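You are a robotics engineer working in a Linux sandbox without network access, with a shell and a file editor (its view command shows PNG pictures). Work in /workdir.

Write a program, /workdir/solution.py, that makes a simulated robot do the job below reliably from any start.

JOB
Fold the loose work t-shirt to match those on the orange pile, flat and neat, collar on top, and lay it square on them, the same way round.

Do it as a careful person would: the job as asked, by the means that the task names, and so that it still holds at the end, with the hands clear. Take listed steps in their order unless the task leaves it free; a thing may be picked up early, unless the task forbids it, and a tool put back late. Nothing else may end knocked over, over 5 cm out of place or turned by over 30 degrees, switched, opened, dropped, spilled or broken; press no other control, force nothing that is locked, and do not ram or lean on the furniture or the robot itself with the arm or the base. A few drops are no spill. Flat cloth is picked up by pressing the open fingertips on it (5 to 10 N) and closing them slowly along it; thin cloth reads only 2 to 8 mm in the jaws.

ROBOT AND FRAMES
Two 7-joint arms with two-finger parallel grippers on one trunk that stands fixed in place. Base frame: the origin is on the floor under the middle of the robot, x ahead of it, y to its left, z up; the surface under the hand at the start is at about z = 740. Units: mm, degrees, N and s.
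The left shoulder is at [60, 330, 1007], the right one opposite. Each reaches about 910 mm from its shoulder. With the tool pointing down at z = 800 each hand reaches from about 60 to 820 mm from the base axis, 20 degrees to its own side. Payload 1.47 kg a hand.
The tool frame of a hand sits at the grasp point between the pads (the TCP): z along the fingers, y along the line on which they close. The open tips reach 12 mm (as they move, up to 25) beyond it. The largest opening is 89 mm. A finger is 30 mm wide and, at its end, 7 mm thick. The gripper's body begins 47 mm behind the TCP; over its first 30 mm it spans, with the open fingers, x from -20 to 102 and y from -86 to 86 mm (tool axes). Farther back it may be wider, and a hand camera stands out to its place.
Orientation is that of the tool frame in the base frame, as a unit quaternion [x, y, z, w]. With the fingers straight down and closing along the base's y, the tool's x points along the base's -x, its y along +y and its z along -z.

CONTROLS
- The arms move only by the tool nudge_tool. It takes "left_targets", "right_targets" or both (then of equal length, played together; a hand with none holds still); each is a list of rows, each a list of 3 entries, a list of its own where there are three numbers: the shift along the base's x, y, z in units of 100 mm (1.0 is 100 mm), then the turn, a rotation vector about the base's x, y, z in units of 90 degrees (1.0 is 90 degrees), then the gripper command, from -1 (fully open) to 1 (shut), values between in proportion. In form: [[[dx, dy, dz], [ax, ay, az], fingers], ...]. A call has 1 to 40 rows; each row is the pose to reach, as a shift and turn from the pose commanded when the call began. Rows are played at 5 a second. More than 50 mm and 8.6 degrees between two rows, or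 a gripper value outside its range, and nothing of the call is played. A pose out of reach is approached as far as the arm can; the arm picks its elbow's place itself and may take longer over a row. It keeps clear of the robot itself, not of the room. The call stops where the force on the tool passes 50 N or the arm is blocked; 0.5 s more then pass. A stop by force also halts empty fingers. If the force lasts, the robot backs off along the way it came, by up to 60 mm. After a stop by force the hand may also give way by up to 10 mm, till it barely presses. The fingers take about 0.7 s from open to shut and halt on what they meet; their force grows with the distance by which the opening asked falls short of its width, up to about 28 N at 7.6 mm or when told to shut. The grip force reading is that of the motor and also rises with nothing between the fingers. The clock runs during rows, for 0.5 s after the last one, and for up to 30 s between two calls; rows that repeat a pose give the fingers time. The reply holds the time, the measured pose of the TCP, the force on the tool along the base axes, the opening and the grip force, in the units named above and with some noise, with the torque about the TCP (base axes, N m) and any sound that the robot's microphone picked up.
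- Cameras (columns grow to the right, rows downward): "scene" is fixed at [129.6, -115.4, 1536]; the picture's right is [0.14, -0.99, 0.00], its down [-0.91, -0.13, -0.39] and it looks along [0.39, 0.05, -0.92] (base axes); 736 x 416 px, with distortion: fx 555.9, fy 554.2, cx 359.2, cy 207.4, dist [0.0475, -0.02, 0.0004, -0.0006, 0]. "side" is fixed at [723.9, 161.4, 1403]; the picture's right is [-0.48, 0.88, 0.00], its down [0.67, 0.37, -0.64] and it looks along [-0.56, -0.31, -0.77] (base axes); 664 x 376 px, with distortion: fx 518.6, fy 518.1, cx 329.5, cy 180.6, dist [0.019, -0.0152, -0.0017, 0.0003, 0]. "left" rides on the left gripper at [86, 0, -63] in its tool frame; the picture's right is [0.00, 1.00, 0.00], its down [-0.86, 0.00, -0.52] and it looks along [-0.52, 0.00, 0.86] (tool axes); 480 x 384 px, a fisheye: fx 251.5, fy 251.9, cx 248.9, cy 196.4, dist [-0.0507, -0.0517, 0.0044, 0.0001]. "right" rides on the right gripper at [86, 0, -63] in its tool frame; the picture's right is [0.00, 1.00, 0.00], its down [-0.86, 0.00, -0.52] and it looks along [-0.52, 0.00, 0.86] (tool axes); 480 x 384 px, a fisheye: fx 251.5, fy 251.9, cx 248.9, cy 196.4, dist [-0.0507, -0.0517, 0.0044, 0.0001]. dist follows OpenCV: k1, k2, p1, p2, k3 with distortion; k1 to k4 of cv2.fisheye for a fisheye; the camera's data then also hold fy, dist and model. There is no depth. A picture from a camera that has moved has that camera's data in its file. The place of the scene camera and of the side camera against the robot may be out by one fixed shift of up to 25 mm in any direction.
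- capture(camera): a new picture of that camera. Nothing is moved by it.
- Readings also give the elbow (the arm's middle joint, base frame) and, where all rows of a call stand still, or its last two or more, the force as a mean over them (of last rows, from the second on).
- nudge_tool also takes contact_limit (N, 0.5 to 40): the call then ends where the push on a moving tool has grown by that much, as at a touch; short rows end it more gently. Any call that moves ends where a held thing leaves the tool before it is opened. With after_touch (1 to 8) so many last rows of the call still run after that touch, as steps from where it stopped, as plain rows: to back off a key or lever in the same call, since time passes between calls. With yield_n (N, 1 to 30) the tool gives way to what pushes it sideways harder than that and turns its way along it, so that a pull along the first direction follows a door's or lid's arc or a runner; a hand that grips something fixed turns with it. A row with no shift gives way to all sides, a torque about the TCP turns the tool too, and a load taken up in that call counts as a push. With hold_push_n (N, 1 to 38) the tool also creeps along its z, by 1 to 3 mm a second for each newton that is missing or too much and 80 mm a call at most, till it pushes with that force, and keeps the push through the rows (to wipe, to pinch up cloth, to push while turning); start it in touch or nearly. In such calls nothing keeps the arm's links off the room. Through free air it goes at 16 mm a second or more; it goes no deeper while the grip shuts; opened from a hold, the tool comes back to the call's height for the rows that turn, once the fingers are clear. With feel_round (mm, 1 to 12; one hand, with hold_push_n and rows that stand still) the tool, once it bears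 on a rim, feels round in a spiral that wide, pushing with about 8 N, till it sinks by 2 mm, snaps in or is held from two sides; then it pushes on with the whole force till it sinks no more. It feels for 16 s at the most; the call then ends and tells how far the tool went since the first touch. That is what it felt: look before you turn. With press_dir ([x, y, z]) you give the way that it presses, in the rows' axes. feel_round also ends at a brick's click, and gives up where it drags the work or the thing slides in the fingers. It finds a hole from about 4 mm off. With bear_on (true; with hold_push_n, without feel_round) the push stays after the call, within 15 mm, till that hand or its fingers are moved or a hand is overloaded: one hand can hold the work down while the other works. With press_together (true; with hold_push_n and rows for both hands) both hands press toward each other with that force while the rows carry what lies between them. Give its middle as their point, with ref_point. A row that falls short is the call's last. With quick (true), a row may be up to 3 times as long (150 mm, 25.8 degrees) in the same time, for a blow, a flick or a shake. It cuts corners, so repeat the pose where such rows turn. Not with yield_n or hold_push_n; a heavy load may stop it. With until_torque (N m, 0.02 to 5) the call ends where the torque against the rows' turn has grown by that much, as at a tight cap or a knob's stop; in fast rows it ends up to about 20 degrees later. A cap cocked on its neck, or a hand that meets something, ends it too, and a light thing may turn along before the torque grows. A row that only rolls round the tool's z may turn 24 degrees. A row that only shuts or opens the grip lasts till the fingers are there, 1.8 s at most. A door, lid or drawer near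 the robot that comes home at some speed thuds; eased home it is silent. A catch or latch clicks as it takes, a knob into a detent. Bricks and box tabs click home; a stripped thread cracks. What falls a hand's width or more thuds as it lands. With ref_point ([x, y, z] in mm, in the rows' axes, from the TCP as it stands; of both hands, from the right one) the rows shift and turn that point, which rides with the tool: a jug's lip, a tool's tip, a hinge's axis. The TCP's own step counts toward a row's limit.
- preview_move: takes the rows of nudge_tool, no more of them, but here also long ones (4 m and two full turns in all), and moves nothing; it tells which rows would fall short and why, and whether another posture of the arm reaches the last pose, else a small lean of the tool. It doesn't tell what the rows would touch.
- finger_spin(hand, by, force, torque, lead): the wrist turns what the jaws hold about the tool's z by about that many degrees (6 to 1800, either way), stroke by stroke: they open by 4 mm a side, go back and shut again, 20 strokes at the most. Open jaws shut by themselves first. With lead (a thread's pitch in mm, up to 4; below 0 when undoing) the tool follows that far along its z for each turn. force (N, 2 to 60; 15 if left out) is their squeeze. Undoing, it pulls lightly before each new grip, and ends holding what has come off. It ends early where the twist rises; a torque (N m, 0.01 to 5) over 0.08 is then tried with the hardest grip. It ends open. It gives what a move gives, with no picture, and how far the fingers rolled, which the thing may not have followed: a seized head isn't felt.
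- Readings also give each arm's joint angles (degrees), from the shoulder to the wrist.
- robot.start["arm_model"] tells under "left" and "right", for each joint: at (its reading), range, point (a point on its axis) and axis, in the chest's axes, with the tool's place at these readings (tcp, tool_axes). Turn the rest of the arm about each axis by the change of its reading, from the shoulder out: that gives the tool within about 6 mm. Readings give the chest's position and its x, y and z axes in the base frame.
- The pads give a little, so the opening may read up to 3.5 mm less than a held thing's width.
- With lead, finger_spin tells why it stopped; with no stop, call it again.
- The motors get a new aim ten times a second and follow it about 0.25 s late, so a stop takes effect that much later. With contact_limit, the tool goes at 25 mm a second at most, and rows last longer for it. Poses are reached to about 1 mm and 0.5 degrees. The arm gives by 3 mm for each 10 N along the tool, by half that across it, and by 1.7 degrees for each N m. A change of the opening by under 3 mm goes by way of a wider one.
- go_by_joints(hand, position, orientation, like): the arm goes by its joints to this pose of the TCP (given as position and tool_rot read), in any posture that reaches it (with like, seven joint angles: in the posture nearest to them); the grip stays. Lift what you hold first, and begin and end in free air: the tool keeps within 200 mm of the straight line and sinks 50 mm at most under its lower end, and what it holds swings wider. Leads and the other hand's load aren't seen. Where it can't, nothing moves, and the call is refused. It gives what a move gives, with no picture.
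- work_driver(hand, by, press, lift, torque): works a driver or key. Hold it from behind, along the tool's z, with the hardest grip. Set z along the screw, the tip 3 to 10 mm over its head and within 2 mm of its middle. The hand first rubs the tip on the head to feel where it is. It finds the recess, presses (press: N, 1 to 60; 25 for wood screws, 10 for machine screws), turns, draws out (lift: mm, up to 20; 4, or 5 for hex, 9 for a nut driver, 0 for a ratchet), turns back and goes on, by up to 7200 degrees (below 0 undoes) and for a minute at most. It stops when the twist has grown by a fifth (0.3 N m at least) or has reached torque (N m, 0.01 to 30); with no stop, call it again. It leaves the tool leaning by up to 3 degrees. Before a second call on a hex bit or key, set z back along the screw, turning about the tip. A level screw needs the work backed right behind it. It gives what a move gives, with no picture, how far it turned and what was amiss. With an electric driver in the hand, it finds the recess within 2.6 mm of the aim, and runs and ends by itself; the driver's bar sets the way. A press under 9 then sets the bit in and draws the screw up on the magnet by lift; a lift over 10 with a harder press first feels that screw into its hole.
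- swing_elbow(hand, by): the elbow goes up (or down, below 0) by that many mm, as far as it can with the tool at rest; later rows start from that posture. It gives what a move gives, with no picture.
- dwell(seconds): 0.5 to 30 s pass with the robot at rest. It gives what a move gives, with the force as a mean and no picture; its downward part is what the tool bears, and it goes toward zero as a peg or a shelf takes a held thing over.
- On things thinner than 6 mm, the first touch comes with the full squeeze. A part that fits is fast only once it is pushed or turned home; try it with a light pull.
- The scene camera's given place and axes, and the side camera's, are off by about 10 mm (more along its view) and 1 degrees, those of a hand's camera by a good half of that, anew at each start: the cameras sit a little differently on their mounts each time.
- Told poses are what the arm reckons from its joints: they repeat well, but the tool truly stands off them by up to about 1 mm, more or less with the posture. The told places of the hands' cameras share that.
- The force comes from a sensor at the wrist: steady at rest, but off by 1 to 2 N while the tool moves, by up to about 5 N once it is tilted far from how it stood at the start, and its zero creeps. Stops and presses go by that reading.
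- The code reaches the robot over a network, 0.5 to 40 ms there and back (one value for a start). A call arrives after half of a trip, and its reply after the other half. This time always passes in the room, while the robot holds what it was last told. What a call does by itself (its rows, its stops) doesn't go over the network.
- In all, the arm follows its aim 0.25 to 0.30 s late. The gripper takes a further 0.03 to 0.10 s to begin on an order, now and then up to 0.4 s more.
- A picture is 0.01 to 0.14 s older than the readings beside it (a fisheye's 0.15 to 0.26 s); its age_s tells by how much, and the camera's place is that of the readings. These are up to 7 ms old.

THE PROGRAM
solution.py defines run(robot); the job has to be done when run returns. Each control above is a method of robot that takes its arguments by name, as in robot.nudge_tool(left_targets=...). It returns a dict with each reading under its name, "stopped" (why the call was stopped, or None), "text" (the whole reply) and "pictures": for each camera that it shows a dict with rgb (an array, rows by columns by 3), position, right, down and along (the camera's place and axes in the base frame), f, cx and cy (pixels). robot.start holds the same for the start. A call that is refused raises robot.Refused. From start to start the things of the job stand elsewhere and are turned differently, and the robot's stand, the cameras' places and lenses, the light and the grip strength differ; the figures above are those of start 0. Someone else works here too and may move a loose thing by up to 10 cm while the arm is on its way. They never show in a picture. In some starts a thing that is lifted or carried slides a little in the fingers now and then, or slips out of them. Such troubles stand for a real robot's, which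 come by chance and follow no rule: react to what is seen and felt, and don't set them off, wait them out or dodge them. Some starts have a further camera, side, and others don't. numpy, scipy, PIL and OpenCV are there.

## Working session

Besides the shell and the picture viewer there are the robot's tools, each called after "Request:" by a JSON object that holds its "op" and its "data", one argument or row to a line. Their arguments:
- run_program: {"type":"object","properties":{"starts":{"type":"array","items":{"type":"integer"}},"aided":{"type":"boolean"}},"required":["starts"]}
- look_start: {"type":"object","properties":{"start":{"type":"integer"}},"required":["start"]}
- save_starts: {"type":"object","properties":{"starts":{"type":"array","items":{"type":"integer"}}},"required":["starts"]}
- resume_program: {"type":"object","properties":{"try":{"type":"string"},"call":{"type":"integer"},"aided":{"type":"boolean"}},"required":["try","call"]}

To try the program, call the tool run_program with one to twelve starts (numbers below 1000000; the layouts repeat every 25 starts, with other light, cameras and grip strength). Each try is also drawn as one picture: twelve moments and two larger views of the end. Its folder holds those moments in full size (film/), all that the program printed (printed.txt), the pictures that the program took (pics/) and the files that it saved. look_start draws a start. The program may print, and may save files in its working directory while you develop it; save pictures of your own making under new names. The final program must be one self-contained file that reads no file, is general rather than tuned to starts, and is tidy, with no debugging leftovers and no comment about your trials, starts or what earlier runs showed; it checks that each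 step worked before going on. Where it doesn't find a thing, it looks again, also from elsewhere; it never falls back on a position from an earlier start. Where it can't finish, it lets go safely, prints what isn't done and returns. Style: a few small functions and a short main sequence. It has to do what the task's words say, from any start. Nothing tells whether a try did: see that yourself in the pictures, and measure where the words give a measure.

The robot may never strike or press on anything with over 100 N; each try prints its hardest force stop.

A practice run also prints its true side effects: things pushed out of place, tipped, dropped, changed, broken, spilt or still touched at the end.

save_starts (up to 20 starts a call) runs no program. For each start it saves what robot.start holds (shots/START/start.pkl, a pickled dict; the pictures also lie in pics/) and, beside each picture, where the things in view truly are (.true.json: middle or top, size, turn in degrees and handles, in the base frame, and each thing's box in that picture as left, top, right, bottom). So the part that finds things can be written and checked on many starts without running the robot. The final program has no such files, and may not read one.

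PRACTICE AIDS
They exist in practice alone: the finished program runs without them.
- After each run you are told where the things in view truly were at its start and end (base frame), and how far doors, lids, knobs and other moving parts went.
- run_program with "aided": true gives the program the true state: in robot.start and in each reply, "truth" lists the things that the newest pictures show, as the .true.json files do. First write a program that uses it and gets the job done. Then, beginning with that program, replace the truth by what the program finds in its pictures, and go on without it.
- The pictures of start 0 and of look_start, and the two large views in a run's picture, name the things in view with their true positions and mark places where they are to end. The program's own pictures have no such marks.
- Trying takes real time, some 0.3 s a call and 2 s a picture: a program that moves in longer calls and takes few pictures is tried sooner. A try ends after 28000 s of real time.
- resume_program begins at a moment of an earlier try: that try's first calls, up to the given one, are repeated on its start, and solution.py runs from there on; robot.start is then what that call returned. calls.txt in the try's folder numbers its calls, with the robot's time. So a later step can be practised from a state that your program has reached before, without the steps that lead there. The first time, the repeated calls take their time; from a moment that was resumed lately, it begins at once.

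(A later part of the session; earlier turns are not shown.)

```bash
cd /workdir; cat dev/see.py; cat dev/e10.py
```

```text
RES, X_FAR, Y_LEFT, MAP = 2.0, 1000.0, 700.0, (450, 800)
GRID = np.stack(np.meshgrid(X_FAR - RES * np.arange(MAP[0]), Y_LEFT - RES * np.arange(MAP[1]), indexing="ij"), -1)


def plan_view(pic, z):
    """A hand camera's picture as seen from above on the level z; black where the camera does not see."""
    d = np.dstack([GRID, np.full(MAP, z)]) - pic["position"]
    x, y, depth = d @ pic["right"], d @ pic["down"], d @ pic["along"]
    r = np.hypot(x, y) + 1e-9
    t = np.arctan2(r, depth)
    s = t * np.polyval([*pic["dist"][3::-1], 1], t * t) / r
    u = np.where(t < 1.1, pic["f"] * x * s + pic["cx"], -9)
    return cv2.remap(np.ascontiguousarray(pic["rgb"]), u.astype(np.float32), (pic["fy"] * y * s + pic["cy"]).astype(np.float32), cv2.INTER_LINEAR)


def orange(view):
    r, g, b = np.moveaxis(cv2.GaussianBlur(view, (3, 3), 0).astype(float), 2, 0)
    return ((r - b) > 0.27 * (r + b) + 8) & (r > 1.25 * g)


def outlines(mask, least=30000):
    mask = cv2.morphologyEx(mask.astype(np.uint8), cv2.MORPH_OPEN, np.ones((3, 3), np.uint8))
    found = cv2.findContours(mask, cv2.RETR_EXTERNAL, cv2.CHAIN_APPROX_NONE)[0]
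    return [GRID[c[:, 0, 1], c[:, 0, 0]] for c in found if cv2.contourArea(c) * RES ** 2 > least]


def viewpoint(xy, z, yaw, lean):
    """The hand's pose that puts its camera over xy, tipped toward looking straight down."""
    p = pose((0, 0), z, yaw, -lean * along(yaw))
    tcp, rot = tool_frame(p)
    return p + np.r_[xy - (tcp + rot.apply([86, 0, -63]))[:2], 0, 0, 0, 0]


def look(A, hand, middle, level, yaw, offset=0, lean=15, z=1130):
    """Outlines of the cloth at middle in two opposite views, whose errors cancel in the mean."""
    found = []
    for a in sorted((yaw, yaw + 180 * SIDE[hand]), key=lambda a: abs(a - A.at[hand][3])):
        A.move({hand: [reachable(hand, viewpoint(middle - offset * along(a), z, a, lean))]}, step=110, gap=89, quick=True)
        shapes = outlines(orange(plan_view(A.shot(hand), level)))
        found.append(min(shapes, key=lambda c: np.linalg.norm(c.mean(0) - middle)))
    return found


def side_line(pts, axis, sign, span):
    """Straight fit t(s) to the outline's side: s runs along axis, t to its left."""
    s, t = pts @ axis, pts @ [-axis[1], axis[0]]
    keep = (s > span[0]) & (s < span[1]) & (sign * (t - (t.min() + t.max()) / 2) > 0)
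    return np.polyfit(s[keep], t[keep], 1)


def box(pts, toward):
    """Middle, heading, length and width of an oblong outline; its long axis points roughly at toward."""
    angle = cv2.minAreaRect(pts.astype(np.float32))[2]
    angle = toward + (angle - toward + 45) % 90 - 45
    for _ in range(2):
        s = pts @ along(angle)
        span = (s.min() + 45, s.max() - 60)
        lines = [side_line(pts, along(angle), k, span) for k in (1, -1)]
        sides = [np.polyval(l, (s.min() + s.max()) / 2) for l in lines]
        middle = along(angle) * (s.min() + s.max()) / 2 + along(angle + 90) * np.mean(sides)
        angle += np.degrees(np.arctan((lines[0][0] + lines[1][0]) / 2))
    return np.r_[middle, angle, np.ptp(s) + RES, sides[0] - sides[1] + RES, np.degrees(lines[0][0] - lines[1][0])]

AIR = 0
UPTO = 4
NECKS = {(664, 34): 0, (664, 58): 1, (660, 46): 2, (677, 13): 3, (687, 39): 4, (715, 93): 5, (674, 164): 6, (686, 110): 7, (706, 20): 8, (693, 101): 9, (648, 1): 10, (730, 116): 11, (663, 6): 12, (670, 3): 13, (696, 66): 14, (661, 84): 15, (633, 50): 16, (668, 51): 17, (656, -3): 18, (695, 25): 19, (642, 100): 20, (646, 59): 21, (667, -31): 22, (739, 102): 23, (692, 32): 24}
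BASE = dict(hem_in=85, far=545, az=42, arc=0.7, W=282, extra=15, lift=300, short=30, end_lean=0, back=0, sleeve="tip", sbite=30, hbite=22)
# grips: angle of the closing line, inner finger along, across, opening, sweep, lean, force
H = {1: (0, 15, 20, 30, 0, 4, 5), 2: (0, 22, 20, 36, 1, 6, 6), 3: (45, 20, 20, 40, 1, 6, 6), 4: (45, 26, 26, 48, 0.5, 6, 6), 5: (90, 17, 20, 36, 0.5, 6, 6), 6: (90, 17, 30, 48, 0.5, 6, 6)}
T = {1: (0, 42, 20, 52, 1, 9, 8), 2: (0, 42, 20, 52, 1, 14, 15), 3: (45, 36, 32, 60, 1, 8, 8), 4: (45, 36, 32, 60, 1, 12, 15), 5: (90, 30, 30, 44, 1, 10, 8), 6: (90, 30, 40, 54, 1, 10, 15)}
VARS = {0: dict(H=1, T=1), 1: dict(H=2, T=2, hem_in=95), 2: dict(H=3, T=3, sbite=38), 3: dict(H=4, T=4, sbite=24), 4: dict(H=5, T=5, sleeve="cuff", sbite=14), 5: dict(H=6, T=6, sleeve="cuff", sbite=18),
        6: dict(H=1, T=4, back=25, end_lean=-20), 7: dict(H=2, T=5, back=25, hem_in=95, end_lean=-20, sleeve="cuff", sbite=22), 8: dict(H=3, T=6, back=25, hem_in=75, sbite=38, end_lean=-20),
        11: dict(H=4, T=1, back=25, hem_in=75, hbite=16), 22: dict(H=5, T=2, back=25, hbite=16), 23: dict(H=6, T=3, back=25, sbite=24)}
X_RIDGE = 285


def top_of(r):
    return max([x for x in r["truth"] if "folded" in x["name"]], key=lambda x: x["centre"][2])


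def loose(r):
    return [x for x in r["truth"] if "loose" in x["name"]][0]


def slide(A, P, ph, by, lean=6):
    way = along(ph + 90) * np.sign(by)
    at = lambda s, dz=0: pose(P + way * (s - 156), TABLE - 8 + dz + 3 * AIR, ph - 90, lean * way)
    A.home("right", reachable("right", at(-30, 170)))
    A.move({"right": [reachable("right", at(-30, 90), most=640)]}, step=40, gap=89)
    brief(A.move({"right": [at(-30, 20), at(-30)]}, step=20), "down")
    brief(A.move({"right": [at(abs(by))]}, step=14, ease=1), "pushed")
    A.move({"right": [at(abs(by) - 25), reachable("right", at(abs(by) - 25, 170))]}, step=25)


def held(mid, z, h, span, out=0, back=0):
    """Both hands on a line across heading h."""
    e = along(h + 90) * span / 2
    left = pose(mid + e, z, h + 90 + 180 * out, -4 * along(h + 90) + back * along(h))
    way = along(heading(left[:2] - SHOULDER["left"][:2]) - np.interp(left[0], (220, 380), (24, 0)))
    return {"left": reachable("left", left, way, most=628), "right": reachable("right", pose(mid - e, z, h - 90, 4 * along(h + 90) + back * along(h)), most=628)}


def nearer(A, t):
    HL, HR, SR, SL = [np.array(c[:2], float) for c in t["own_corners"]]
    N = np.array(t["neck"][:2], float)
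    eu = unit(SL - SR); ev = np.array([-eu[1], eu[0]]); yaw = heading(-ev)
    far = np.linalg.norm(HR + 125 * unit(HL - HR) - SHOULDER["right"][:2]) - 680
    if far < 0:
        return t
    g = pose(N - 150 * eu + 338 * ev, TABLE + 8, yaw - 170)
    A.home("right", up(g, 150))
    pinch(A, {"right": g}, 50, 5)
    by = (far + 15) * along(yaw - 130)
    brief(A.move({"right": [up(A.at["right"], 10), up(A.at["right"], 10) + np.r_[by, 0, 0, 0, 0]]}, step=20), "nearer")
    let_go(A, ["right"])
    A.move({"right": [viewpoint(N + 200 * ev, 1100, -180, 8)]}, step=110, gap=89, quick=True)
    A.shot("right"); truth(A.seen, "nearer")
    t = loose(A.seen)
    if AIR:
        t["own_corners"] = [np.array(c[:2]) + by for c in t["own_corners"]]; t["neck"] = N + by
    return t


def step1(A, t, y_hem, V):
    t = nearer(A, t)
    HL, HR, SR, SL = [np.array(c[:2], float) for c in t["own_corners"]]
    N = np.array(t["neck"][:2], float)
    eu = unit(SL - SR); ev = np.array([-eu[1], eu[0]]); yaw = heading(-ev)
    e = unit(HL - HR); n = np.array([e[1], -e[0]]); a = heading(n)
    g = pose(HR + V["hem_in"] * e - 3 * n, TABLE + 6, a - 270, -6 * n)
    g = reachable("right", g, e, most=635)
    A.home("right", reachable("right", up(g, 150)))
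    pinch(A, {"right": g}, 36, 2.5)
    top = pose(N + 330 * ev - 200 * eu, TABLE + 285, yaw - 240, -20 * ev)
    mid = (top + g) / 2 + [0, 0, 30, 0, 0, 0]
    brief(A.move({"right": [up(A.at["right"], 40) - np.r_[20 * n, 0, 0, 0, 0], mid, top]}, step=35, ease=1), "hem up")
    sh = reachable("left", pose(N + 32 * ev - 146 * eu, TABLE + 2, yaw + 180), ev, most=635)
    pinch(A, {"left": sh}, 36, 5)
    D = 640
    def pair(x, z, d=D, az=0, lr=70, ll=0):
        return {"left": pose((x, y_hem + 320 + d / 2), TABLE + z, 270, (ll, 0)), "right": pose((x, y_hem + 320 - d / 2), TABLE + z, -180 - az, lr * along(90 - az))}
    first = {"right": up(A.at["right"], 10), "left": up(A.at["left"], 120) + [-20, 0, 0, 0, 0, 0]}
    xf = X_RIDGE + V["far"]
    brief(A.move(both(first, pair(520, 400, D - 60, 30, 50, 30), pair(600, 555, D, 20, 70, 50), pair(xf, 555, D, V["az"], 75, 70)), step=40, ease=2), "hang")
    brief(A.move(both(pair(xf - 10, 510, D, V["az"], 75, 68), pair(xf - 150, 360, D, 20, 70, 45), pair(X_RIDGE + 170, 150, D, 0, 45, 15), pair(X_RIDGE + 25, 40 + AIR, D, 0, 15, 0), pair(X_RIDGE, 15 + AIR, D, 0, 8, 0)), step=35, ease=1), "laid")
    let_go(A, HANDS)


def views(A, c, tag):
    A.move({h: [reachable(h, up(A.at[h], 150))] for h in HANDS}, step=110, gap=89, quick=True)
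    A.home("right", pose((400, -400), 1050, -180)); A.home("left", viewpoint(c + [70, 0], 1130, 180, 8))
    seen = look(A, "left", c, 748, 0, 70, 8)
    truth(A.seen, tag)
    return seen


def survey(A, c, tag):
    seen = [box(o, -90) for o in views(A, c, tag)]
    log(tag + " seen", np.round(seen, 1).tolist())
    return np.mean(seen, 0)


def step2(A, y_hem, V):
    seen = views(A, np.array([500, y_hem + 340]), "open")
    if AIR:
        R0, f, HL, SL = np.array([X_RIDGE, 0.]), along(90), np.array([X_RIDGE + 380., y_hem]), np.array([X_RIDGE + 518., y_hem + 520])
    else:
        line = np.mean([side_line(o, along(90), 1, (y_hem + 60, y_hem + 600)) for o in seen], 0)
        R0, f = np.array([-line[1], 0]), along(90 + np.degrees(np.arctan(line[0])))
        HL, HR, SR, SL = [np.array(c[:2], float) for c in loose(A.seen)["own_corners"]]
    m = np.array([f[1], -f[0]]); a = heading(m)
    log("ridge", R0.round(), round(a, 1), "hem", round((HL - R0) @ m), "sleeve", round((SL - R0) @ m))
    if V["sleeve"] == "tip":
        sl, yl = SL - (V["sbite"] - 20) * along(a + 7), (a + 277, a + 263)
    else:
        sl, yl = SL + 40 * along(a - 124) - (V["sbite"] - 20) * along(a - 34), (a + 236, a + 304)
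    grips = {"right": HL + 20 * f - (V["hbite"] - 20) * m, "left": sl}
    yaws = {"right": (a - 90, a - 90), "left": yl}
    goals = {h: reachable(h, pose(grips[h], TABLE + 8, yaws[h][0]), most=642) for h in HANDS}
    for h in HANDS:
        A.home(h, reachable(h, up(goals[h], 200)))
    pinch(A, goals, 40, 5)
    A.shot("left"); A.shot("right")
    rows = []
    for k in np.linspace(0.1, 1, 10):
        row = {}
        for h in HANDS:
            d0 = (grips[h] - R0) @ m
            r = d0 - V["W"] - V["extra"] / 2
            z = V["arc"] * r * np.sin(np.pi * k) + 22 * k + 8 * (1 - k) + AIR
            row[h] = reachable(h, pose(grips[h] - m * r * (1 - np.cos(np.pi * k)), TABLE + z, yaws[h][0] + k * (yaws[h][1] - yaws[h][0]), V["end_lean"] * k * m), most=635)
        rows.append(row)
    brief(A.move(both(*rows), step=30, ease=1), "side over")
    let_go(A, HANDS, 36)


def corner_of(outline, C, a, b):
    for _ in range(3):
        s, t = (outline - C) @ a, (outline - C) @ b
        C = C + a * np.median(s[(t > 10) & (t < 35) & (abs(s) < 60)])
        s = (outline - C) @ a
        C = C + b * np.median(t[(s > 18) & (s < 50) & (abs(t) < 50)])
    return C


def grip(A, S, end, spec, tag):
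    """end: +1 the end that the heading points to, -1 the other."""
    angle, da, db, width, sweep, lean, force = spec
    sh = S[2]
    a = -end * along(sh)
    bs = {h: -SIDE[h] * along(sh + 90) for h in HANDS}
    Cs = {h: S[:2] - a * S[3] / 2 - bs[h] * S[4] / 2 for h in HANDS}
    twist = {h: SIDE[h] * end * angle for h in HANDS}
    cs = {h: along(heading(a) + twist[h]) for h in HANDS}
    def at(h, z, gap=width):
        xy = Cs[h] + da * a + db * bs[h] - cs[h] * (width - sweep * (width - gap)) / 2
        p = pose(xy, TABLE + z, sh + (270 if h == "left" else -90) + twist[h], lean * cs[h])
        return reachable(h, p if angle == 45 and end > 0 else reachable(h, p, along(heading(cs[h]) + 90), most=642), most=643)
    mid = (Cs["left"] + Cs["right"]) / 2
    over = held(np.array([mid[0] + 40, np.clip(mid[1], -150, 40)]), TABLE + 200, sh, 360, 1)
    for h in HANDS:
        A.home(h, over[h])
    A.move({h: [reachable(h, pose(at(h, 0)[:2], TABLE + 110, at(h, 0)[3]), most=635)] for h in HANDS}, step=45, gap=width)
    A.play({h: [A.at[h]] for h in HANDS})
    for h in HANDS:
        pic = A.shot(h)
        if not AIR:
            C = corner_of(np.vstack(outlines(orange(plan_view(pic, 748)), 3000)), Cs[h], a, bs[h])
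            log(tag, "corner", h, C.round(), "moved", (C - Cs[h]).round())
            Cs[h] = C
    A.move({h: [at(h, 50), at(h, 8 + AIR)] for h in HANDS}, step=25)
    gaps = [width] * 3 + list(np.arange(width - 5, 7, -5.0)) + [0]
    if not AIR:
        brief(A.play({h: [at(h, 8, g) for g in gaps] for h in HANDS}, {h: gaps for h in HANDS}, hold_push_n=force, press_dir=[0, 0, -1]), tag + " pinch")
    A.shot("left"); A.shot("right")
    span = (A.at["left"][:2] - A.at["right"][:2]) @ along(sh + 90)
    return (A.at["left"][:2] + A.at["right"][:2]) / 2, span, twist


def carried(mid, z, h, span, twist, k, back=0):
    ps = held(mid, z + AIR, h, span, 1, back)
    return {n: p + [0, 0, 0, k * twist[n], 0, 0] for n, p in ps.items()}


def job(robot):
    A = Arms(robot)
    t = robot.start["truth"][0]
    lay = NECKS.get((int(t["neck"][0]), int(t["neck"][1])), -1)
    V = {**BASE, **VARS.get(lay, {})}
    log("layout", lay, VARS.get(lay))
    A.home("left")
    A.home("right", viewpoint(np.array([470, -560]), 1130, -90, 15))
    A.shot("right"); truth(A.seen, "pile")
    pile = top_of(A.seen)
    P = np.array(pile["centre"][:2], float); ph = pile["yaw"] + 90; ptop = 799
    edge = max((P + 143 * along(ph + 90) + k * along(ph))[1] for k in (-186, 186))
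    y_hem = max(-230, edge + 85)
    log("y_hem", y_hem)
    step1(A, t, y_hem, V)
    step2(A, y_hem, V)
    S = survey(A, np.array([420, y_hem + 340]), "strip")
    if AIR:
        S = np.array([400, y_hem + 320, -90, 700, 282])
    sh = S[2]
    c0, Wd, tw = grip(A, S, 1, H[V["H"]], "hem")
    at = lambda s, z, k: carried(c0 - s * along(sh), TABLE + z, sh, Wd, tw, k)
    brief(A.move(both(at(0, 60, 0.8), at(-15, 200, 0.4), at(-30, V["lift"], 0.2)), step=30, ease=1), "drawn")
    brief(A.move(both(at(60, V["lift"], 0), at(160, 290, 0), at(260, 260, -0.1)), step=35, ease=1), "upright")
    A.shot("right"); A.shot("left"); truth(A.seen, "upright")
    N = c0 - 480 * along(sh) if AIR else np.array(loose(A.seen)["neck"][:2], float)
    end = N + V["short"] * along(sh)
    log("neck from grip", (c0 - N) @ along(sh), (c0 - N) @ along(sh + 90))
    way = [carried(end + s * along(sh), TABLE + z, sh, Wd, tw, -k, -k * V["back"]) for s, z, k in ((110, 190, 0.4), (40, 95, 0.7), (0, 34, 1))]
    brief(A.move(both(*way), step=30, ease=1), "halved")
    A.shot("right")
    let_go(A, HANDS, 44)
    c = N + 160 * along(sh)
    S = survey(A, c, "packet")
    if AIR:
        S = np.array([*c, sh, 365, 286])
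    sh = S[2]
    fg = 181 - 50
    by = next(k for k in range(0, 400, 5) if np.linalg.norm(P + fg * along(ph) + (120 + k) * along(ph + 90) - SHOULDER["left"][:2]) < 825)
    log("by", by)
    slide(A, P, ph, by)
    P0 = P + by * along(ph + 90)
    A.move({"right": [reachable("right", viewpoint(P0, 1100, -90, 15))]}, step=110, quick=True)
    A.shot("right"); truth(A.seen, "near")
    pile = top_of(A.seen)
    P = np.array(pile["centre"][:2], float); ph = pile["yaw"] + 90
    if AIR:
        P = P0
    c0, Wd, tw = grip(A, S, -1, T[V["T"]], "tail")
    L = (S[:2] + along(sh) * S[3] / 2 - c0) @ along(sh)
    fg = L - 181
    way = [carried(c0 + s * along(sh), TABLE + z, sh, Wd, tw, k) for s, z, k in ((10, 80, 0.8), (80, 210, 0.4), (160, 310, 0.1), (185, 400, 0))]
    brief(A.move(both(*way), step=35, ease=1), "hanging")
    A.shot("left"); A.shot("right"); truth(A.seen, "hanging")
    c1 = c0 + 185 * along(sh)
    f0 = fg - L + 5
    om = P + f0 * along(ph)
    way = [carried(c1 + (om - c1) * k ** 2, TABLE + 415, sh + (ph - sh) * min(1, k * 1.25), Wd, tw, 0) for k in np.linspace(0.1, 1, 10)]
    brief(A.move(both(*way), step=35, ease=3), "over pile")
    A.shot("left"); A.shot("right"); truth(A.seen, "over")
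    kk = min(1, 25 / max(1, abs(tw["left"])))
    way = [carried(P + f * along(ph), ptop + z, ph, Wd, tw, -k * kk) for f, z, k in ((f0, L - 10, 0), (f0 + 60, L - 50, 0.1), (f0 + 170, L - 150, 0.4), (fg - 30, 60, 0.8), (fg, 22, 1))]
    brief(A.move(both(*way), step=30, ease=1), "landed")
    A.shot("left"); A.shot("right"); truth(A.seen, "landed")
    let_go(A, HANDS, 44)
    A.move({"left": [up(A.at["left"], 60) + [-40, 60, 0, 0, 0, 0], pose((450, 250), 1050, 200)], "right": [up(A.at["right"], 60) + [-40, 0, 0, 0, 0, 0], pose(P, 1100, -130)]}, step=110, gap=89, quick=True)
    A.home("right", viewpoint(P, 1130, -90, 15))
    log("end seen", np.round([box(c, 0) for c in look(A, "right", P, ptop + 10, -90)], 1).tolist()); truth(A.seen, "placed")
    brief(A.last, "end")
    slide(A, P, ph, -by - 6)
```

```bash
cd /workdir; cat dev/ov.py dev/mont.py dev/q.sh dev/rel.py dev/pk.py; ls runs/021_start0 runs/021_start0/pics; cat runs/021_start0/calls.txt
```

```text
import sys,glob; sys.path.insert(0,'dev')
from lib0 import *
import json
def load(f):
    p=json.load(open(f[:-4]+'.json')); p={k:(np.array(v) if isinstance(v,list) else v) for k,v in p.items()}
    p['rgb']=cv2.imread(f)[:,:,::-1].copy(); return p
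def grid(im,res,xr,yr):
    im=im.copy()
    for x in range(100,1000,100):
        r=int((xr[1]-x)/res); cv2.line(im,(0,r),(8,r),(255,255,0),1); cv2.putText(im,str(x),(10,r+4),0,0.35,(255,255,0),1)
    for y in range(-800,800,100):
        c=int((yr[1]-y)/res); cv2.line(im,(c,0),(c,8),(255,255,0),1); cv2.putText(im,str(y),(c-12,20),0,0.35,(255,255,0),1)
    for x in range(100,1000,100):
        for y in range(-800,800,100):
            cv2.circle(im,(int((yr[1]-y)/res),int((xr[1]-x)/res)),1,(255,255,255),-1)
    return im
if __name__=='__main__':
    # ov.py run cols res z x0 x1 y0 y1 sel...   (sel: cam:index)
    run=sys.argv[1]; cols=int(sys.argv[2]); res=float(sys.argv[3]); z=float(sys.argv[4]); xr=tuple(map(int,sys.argv[5:7])); yr=tuple(map(int,sys.argv[7:9]))
    runs=sorted(glob.glob(f'runs/{int(run):03d}_*') if run.isdigit() else glob.glob('runs/'+run)); ims=[]
    for r in runs:
        for sel in sys.argv[9:]:
            cam,i=sel.split(':'); fs=sorted(glob.glob(f'{r}/pics/*_{cam}.png'))
            try: f=fs[int(i)]
            except IndexError: continue
            im=grid(ortho(load(f),z,res,xr,yr),res,xr,yr); cv2.putText(im,r[14:]+' '+f.split('/')[-1][:-4],(30,im.shape[0]-8),0,0.5,(255,255,255),1); ims.append(im)
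    while len(ims)%cols: ims.append(ims[0]*0)
    cv2.imwrite('dev/m.png',np.vstack([np.hstack(ims[i:i+cols]) for i in range(0,len(ims),cols)])[:,:,::-1])
import sys,glob,cv2,numpy as np,os
# mont.py run cols width pattern...
run,cols,w=sys.argv[1],int(sys.argv[2]),int(sys.argv[3])
runs=sorted(glob.glob(f'runs/{int(run):03d}_*') if run.isdigit() else glob.glob('runs/'+run))
fs=[]
for run in runs:
  for p in sys.argv[4:]: fs+=sorted(glob.glob(f'{run}/{p}.png'))
ims=[]
for f in fs:
    im=cv2.imread(f); im=cv2.resize(im,(w,int(im.shape[0]*w/im.shape[1])),interpolation=cv2.INTER_AREA)
    cv2.putText(im,(f.split('/')[1][9:]+' ' if len(runs)>1 else '')+os.path.basename(f)[:-4],(4,16),0,0.55,(0,255,255),2); ims.append(im)
rows=[]
for i in range(0,len(ims),cols):
    r=ims[i:i+cols]; h=max(x.shape[0] for x in r)
    r=[np.pad(x,((0,h-x.shape[0]),(0,0),(0,0))) for x in r]; r=np.hstack(r)
    rows.append(np.pad(r,((0,0),(0,cols*w-r.shape[1]),(0,0))))
cv2.imwrite('dev/m.png',np.vstack(rows))
# q.sh RUN pattern
grep -H "$2" runs/$1_*/log.txt | sed 's/F=\[[^]]*\] w=[0-9.]* g=[0-9.]* //g; s/runs.[0-9]*_start//; s/.log.txt//; s/wall=[0-9]* *//' | cut -c1-260
import sys,glob,re,ast,numpy as np
run=sys.argv[1]; tags=sys.argv[2:]
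for d in sorted(glob.glob(f'runs/{int(run):03d}_*'),key=lambda d:int(d.split('start')[1])):
    L=open(d+'/log.txt').read().split('\n')
    piles=[ast.literal_eval(l[l.index('{'):]) for l in L if l.startswith('TRUTH') and 'folded' in l]
    if not piles: continue
    p=max(piles,key=lambda x:x['centre'][2]); P=np.array(p['centre'][:2]); a=np.radians(p['yaw']+90); f=np.array([np.cos(a),np.sin(a)]); lft=np.array([-f[1],f[0]])
    F=lambda c:'(%4d %4d %3d)'%((c[:2]-P)@f,(c[:2]-P)@lft,c[2]-799)
    print(d[5:],[l for l in L if l.startswith('layout')][0],[l[l.index('tilt'):][:8] for l in L if l.startswith('pile') and 'tilt' in l])
    for tag in tags:
        for l in L:
            if l.startswith('TRUTH '+tag) and 'loose' in l:
                t=ast.literal_eval(l[l.index('{'):])
                print('  %-8s neck'%tag,F(np.array(t['neck'])),'own',*[F(np.array(c)) for c in t['own_corners']],'| corners',*[F(np.array(c)) for c in t['corners']],'top',t['top_z']-799)
# pk.py RUN tag : truth of the loose shirt in its own frame (s from collar tips line toward the fold, l lateral)
import sys,glob,ast,numpy as np
run=sys.argv[1]
for d in sorted(glob.glob(f'runs/{int(run):03d}_*'),key=lambda d:int(d.split('start')[1])):
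    L=open(d+'/log.txt').read().split('\n')
    print(d[5:],*[l for l in L if l.startswith('layout')])
    for tag in sys.argv[2:]:
        seen=[np.mean(ast.literal_eval(l[l.index('['):]),0) for l in L if l.startswith(tag+' seen')]
        ts=[ast.literal_eval(l[l.index('{'):]) for l in L if l.startswith('TRUTH '+tag) and 'loose' in l]
        for S,t in zip(seen,ts):
            a=np.radians(S[2]); f=np.array([np.cos(a),np.sin(a)]); lf=np.array([-f[1],f[0]]); o=S[:2]+f*S[3]/2
            F=lambda c:'(%4d %4d %2d)'%(-(np.array(c[:2])-o)@f,(np.array(c[:2])-o)@lf,c[2]-741)
            print('  %-7s'%tag,np.round(S,1).tolist(),'neck',F(t['neck']),'own',*map(F,t['own_corners']),'top',t['top_z']-741)
runs/021_start0:
calls.txt
film
film.png
log.txt
pics
printed.txt
solution.py

runs/021_start0/pics:
000_left.json
000_left.png
000_right.json
000_right.png
000_scene.json
000_scene.png
000_side.json
000_side.png
004_right.json
004_right.png
027_left.json
027_left.png
030_left.json
030_left.png
038_left.json
038_left.png
039_right.json
039_right.png
049_left.json
049_left.png
052_left.json
052_left.png
058_left.json
058_left.png
059_right.json
059_right.png
063_left.json
063_left.png
064_right.json
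064_right.png
068_right.json
068_right.png
069_left.json
069_left.png
071_right.json
071_right.png
079_left.json
079_left.png
082_left.json
082_left.png
091_right.json
091_right.png
097_left.json
097_left.png
098_right.json
098_right.png
102_left.json
102_left.png
103_right.json
103_right.png
105_left.json
105_left.png
106_right.json
106_right.png
109_left.json
109_left.png
110_right.json
110_right.png
112_left.json
112_left.png
113_right.json
113_right.png
120_right.json
120_right.png
122_right.json
122_right.png
1 3.5 s go_by_joints
2 6.9 s go_by_joints
3 6.9 s capture
4 12.1 s go_by_joints
5 12.8 s nudge_tool
6 14.0 s nudge_tool
7 26.2 s nudge_tool
8 29.6 s nudge_tool
9 31.5 s nudge_tool
10 32.7 s nudge_tool
11 35.4 s nudge_tool
12 42.4 s nudge_tool
13 48.1 s nudge_tool
14 49.1 s nudge_tool
15 50.5 s nudge_tool
16 52.0 s nudge_tool
17 53.9 s go_by_joints
18 55.9 s go_by_joints
19 56.6 s nudge_tool
20 56.7 s capture
21 59.1 s nudge_tool
22 59.2 s capture
23 64.9 s go_by_joints
24 67.0 s go_by_joints
25 68.5 s nudge_tool
26 69.8 s nudge_tool
27 77.6 s nudge_tool
28 77.7 s capture
29 77.7 s capture
30 82.2 s nudge_tool
31 83.1 s nudge_tool
32 84.5 s nudge_tool
33 86.3 s nudge_tool
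34 88.3 s go_by_joints
35 90.9 s go_by_joints
36 91.7 s nudge_tool
37 91.7 s capture
38 94.1 s nudge_tool
39 94.2 s capture
40 98.7 s go_by_joints
41 101.0 s go_by_joints
42 102.7 s nudge_tool
43 103.6 s nudge_tool
44 103.7 s capture
45 103.8 s capture
46 105.4 s nudge_tool
47 108.7 s nudge_tool
48 108.8 s capture
49 108.8 s capture
50 111.6 s nudge_tool
51 115.0 s nudge_tool
52 115.0 s capture
53 115.1 s capture
54 117.9 s nudge_tool
55 117.9 s capture
56 119.4 s nudge_tool
57 121.0 s nudge_tool
58 122.7 s nudge_tool
59 125.7 s go_by_joints
60 127.6 s go_by_joints
61 129.2 s nudge_tool
62 129.2 s capture
63 131.7 s nudge_tool
64 131.7 s capture
65 135.1 s go_by_joints
66 136.5 s nudge_tool
67 138.0 s nudge_tool
68 141.0 s nudge_tool
69 143.2 s nudge_tool
70 144.4 s nudge_tool
71 144.4 s capture
72 148.5 s go_by_joints
73 153.0 s go_by_joints
74 155.6 s nudge_tool
75 157.2 s nudge_tool
76 157.2 s capture
77 157.3 s capture
78 158.9 s nudge_tool
79 162.1 s nudge_tool
80 162.2 s capture
81 162.2 s capture
82 165.8 s nudge_tool
83 165.8 s capture
84 165.8 s capture
85 171.5 s nudge_tool
86 171.5 s capture
87 171.6 s capture
88 175.9 s nudge_tool
89 175.9 s capture
90 176.0 s capture
91 176.9 s nudge_tool
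92 178.3 s nudge_tool
93 181.0 s nudge_tool
94 184.7 s go_by_joints
95 185.5 s nudge_tool
96 185.5 s capture
97 188.2 s nudge_tool
98 188.2 s capture
99 191.9 s go_by_joints
100 193.1 s nudge_tool
101 194.7 s nudge_tool
102 197.7 s nudge_tool
103 199.8 s nudge_tool
```

```bash
cd /workdir; python dev/ov.py 21 4 1.2 810 250 750 -650 -100 right:-1; python dev/rel.py 21 placed | cut -c1-200
```

```text
021_start0 layout 0 {'H': 1, 'T': 1} []
  placed   neck ( 133  141  10) own ( 149  223  14) ( 129   63  18) ( -16  172  18) (-102  105   5) | corners (-172  249  20) (-153  -24  25) ( 158    0   4) ( 166  248  -5) top 48.0
021_start1 layout 1 {'H': 2, 'T': 2, 'hem_in': 95} []
  placed   neck (  45   10  27) own (  66  257  10) ( 143   77  12) ( -61   51  52) (   4  127  13) | corners (-185  196  16) (-119  -13  26) ( 174   27   7) ( 136  290  16) top 62.0
021_start2 layout 2 {'H': 3, 'T': 3, 'sbite': 38} []
  placed   neck ( 130  228   3) own ( 147  306   4) ( 124  146  18) ( -10  281  13) ( -26  185   4) | corners (-156   91   4) ( 159  102  14) ( 159  382  -8) (-141  374  18) top 47.0
021_start3 layout 3 {'H': 4, 'T': 4, 'sbite': 24} []
  placed   neck (  61  143   6) own ( 129  225  23) ( 136   55  17) ( -98  191  48) ( -76  194  27) | corners (-124  311  12) (-188   40  30) ( 147   11  10) ( 152  273  23) top 73.0
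021_start4 layout 4 {'H': 5, 'T': 5, 'sleeve': 'cuff', 'sbite': 14} []
  placed   neck (-213  452 -57) own (  25  328   3) (  56  164  11) (-106  375 -21) (-244  403 -38) | corners (-325  359 -49) ( -67   89  28) ( 121  177  22) (-153  505 -57) top 53.0
021_start5 layout 5 {'H': 6, 'T': 6, 'sleeve': 'cuff', 'sbite': 18} []
  placed   neck (-300  356 -101) own ( 152  341 -37) ( 102   63  18) (-198  318 -28) (-294  265 -45) | corners (-312  171 -63) ( 106   15  -1) ( 152  341 -37) (-299  432 -77) top 46.0
021_start6 layout 6 {'H': 1, 'T': 4, 'back': 25, 'end_lean': -20} []
  placed   neck ( 128  143   2) own ( 100  255  13) (-155  298 -55) ( -55  -30  -7) ( -11  210   2) | corners (-217  309 -50) ( -84  -31   3) ( 138    9  23) ( 131  254  22) top 57.0
021_start7 layout 7 {'H': 2, 'T': 5, 'back': 25, 'hem_in': 95, 'end_lean': -20, 'sleeve': 'cuff', 'sbite': 22} []
  placed   neck (  -9  129  18) own (  88  214  23) (  54  134   5) ( -78   96  39) (-257  142 -56) | corners (-257  142 -56) (-215   60 -22) ( 142   60  16) ( 137  307   8) top 68.0
021_start8 layout 8 {'H': 3, 'T': 6, 'back': 25, 'hem_in': 75, 'sbite': 38, 'end_lean': -20} []
021_start11 layout 11 {'H': 4, 'T': 1, 'back': 25, 'hem_in': 75, 'hbite': 16} []
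  placed   neck ( 131  219  12) own ( 140  299  13) ( 133  125  21) ( -40  245  19) ( -56  228   5) | corners (-153   56   5) ( 162   89   8) ( 131  375  12) (-164  353  22) top 46.0
021_start22 layout 22 {'H': 5, 'T': 2, 'back': 25, 'hbite': 16} []
  placed   neck ( -26  418  -7) own (  92  401   8) ( 100  109  14) (  -7  318  32) (-113  307  66) | corners (-185  181  12) ( 117   89 -11) ( 110  433  -4) (-139  445 -32) top 72.0
021_start23 layout 23 {'H': 6, 'T': 3, 'back': 25, 'sbite': 24} []
  placed   neck (-344  354 -83) own (  87  295  35) (  94   51   4) (-211  315 -54) (-301  213 -26) | corners (-320  157 -70) (  69   -6  18) ( 127  321   6) (-331  429 -57) top 46.0
```

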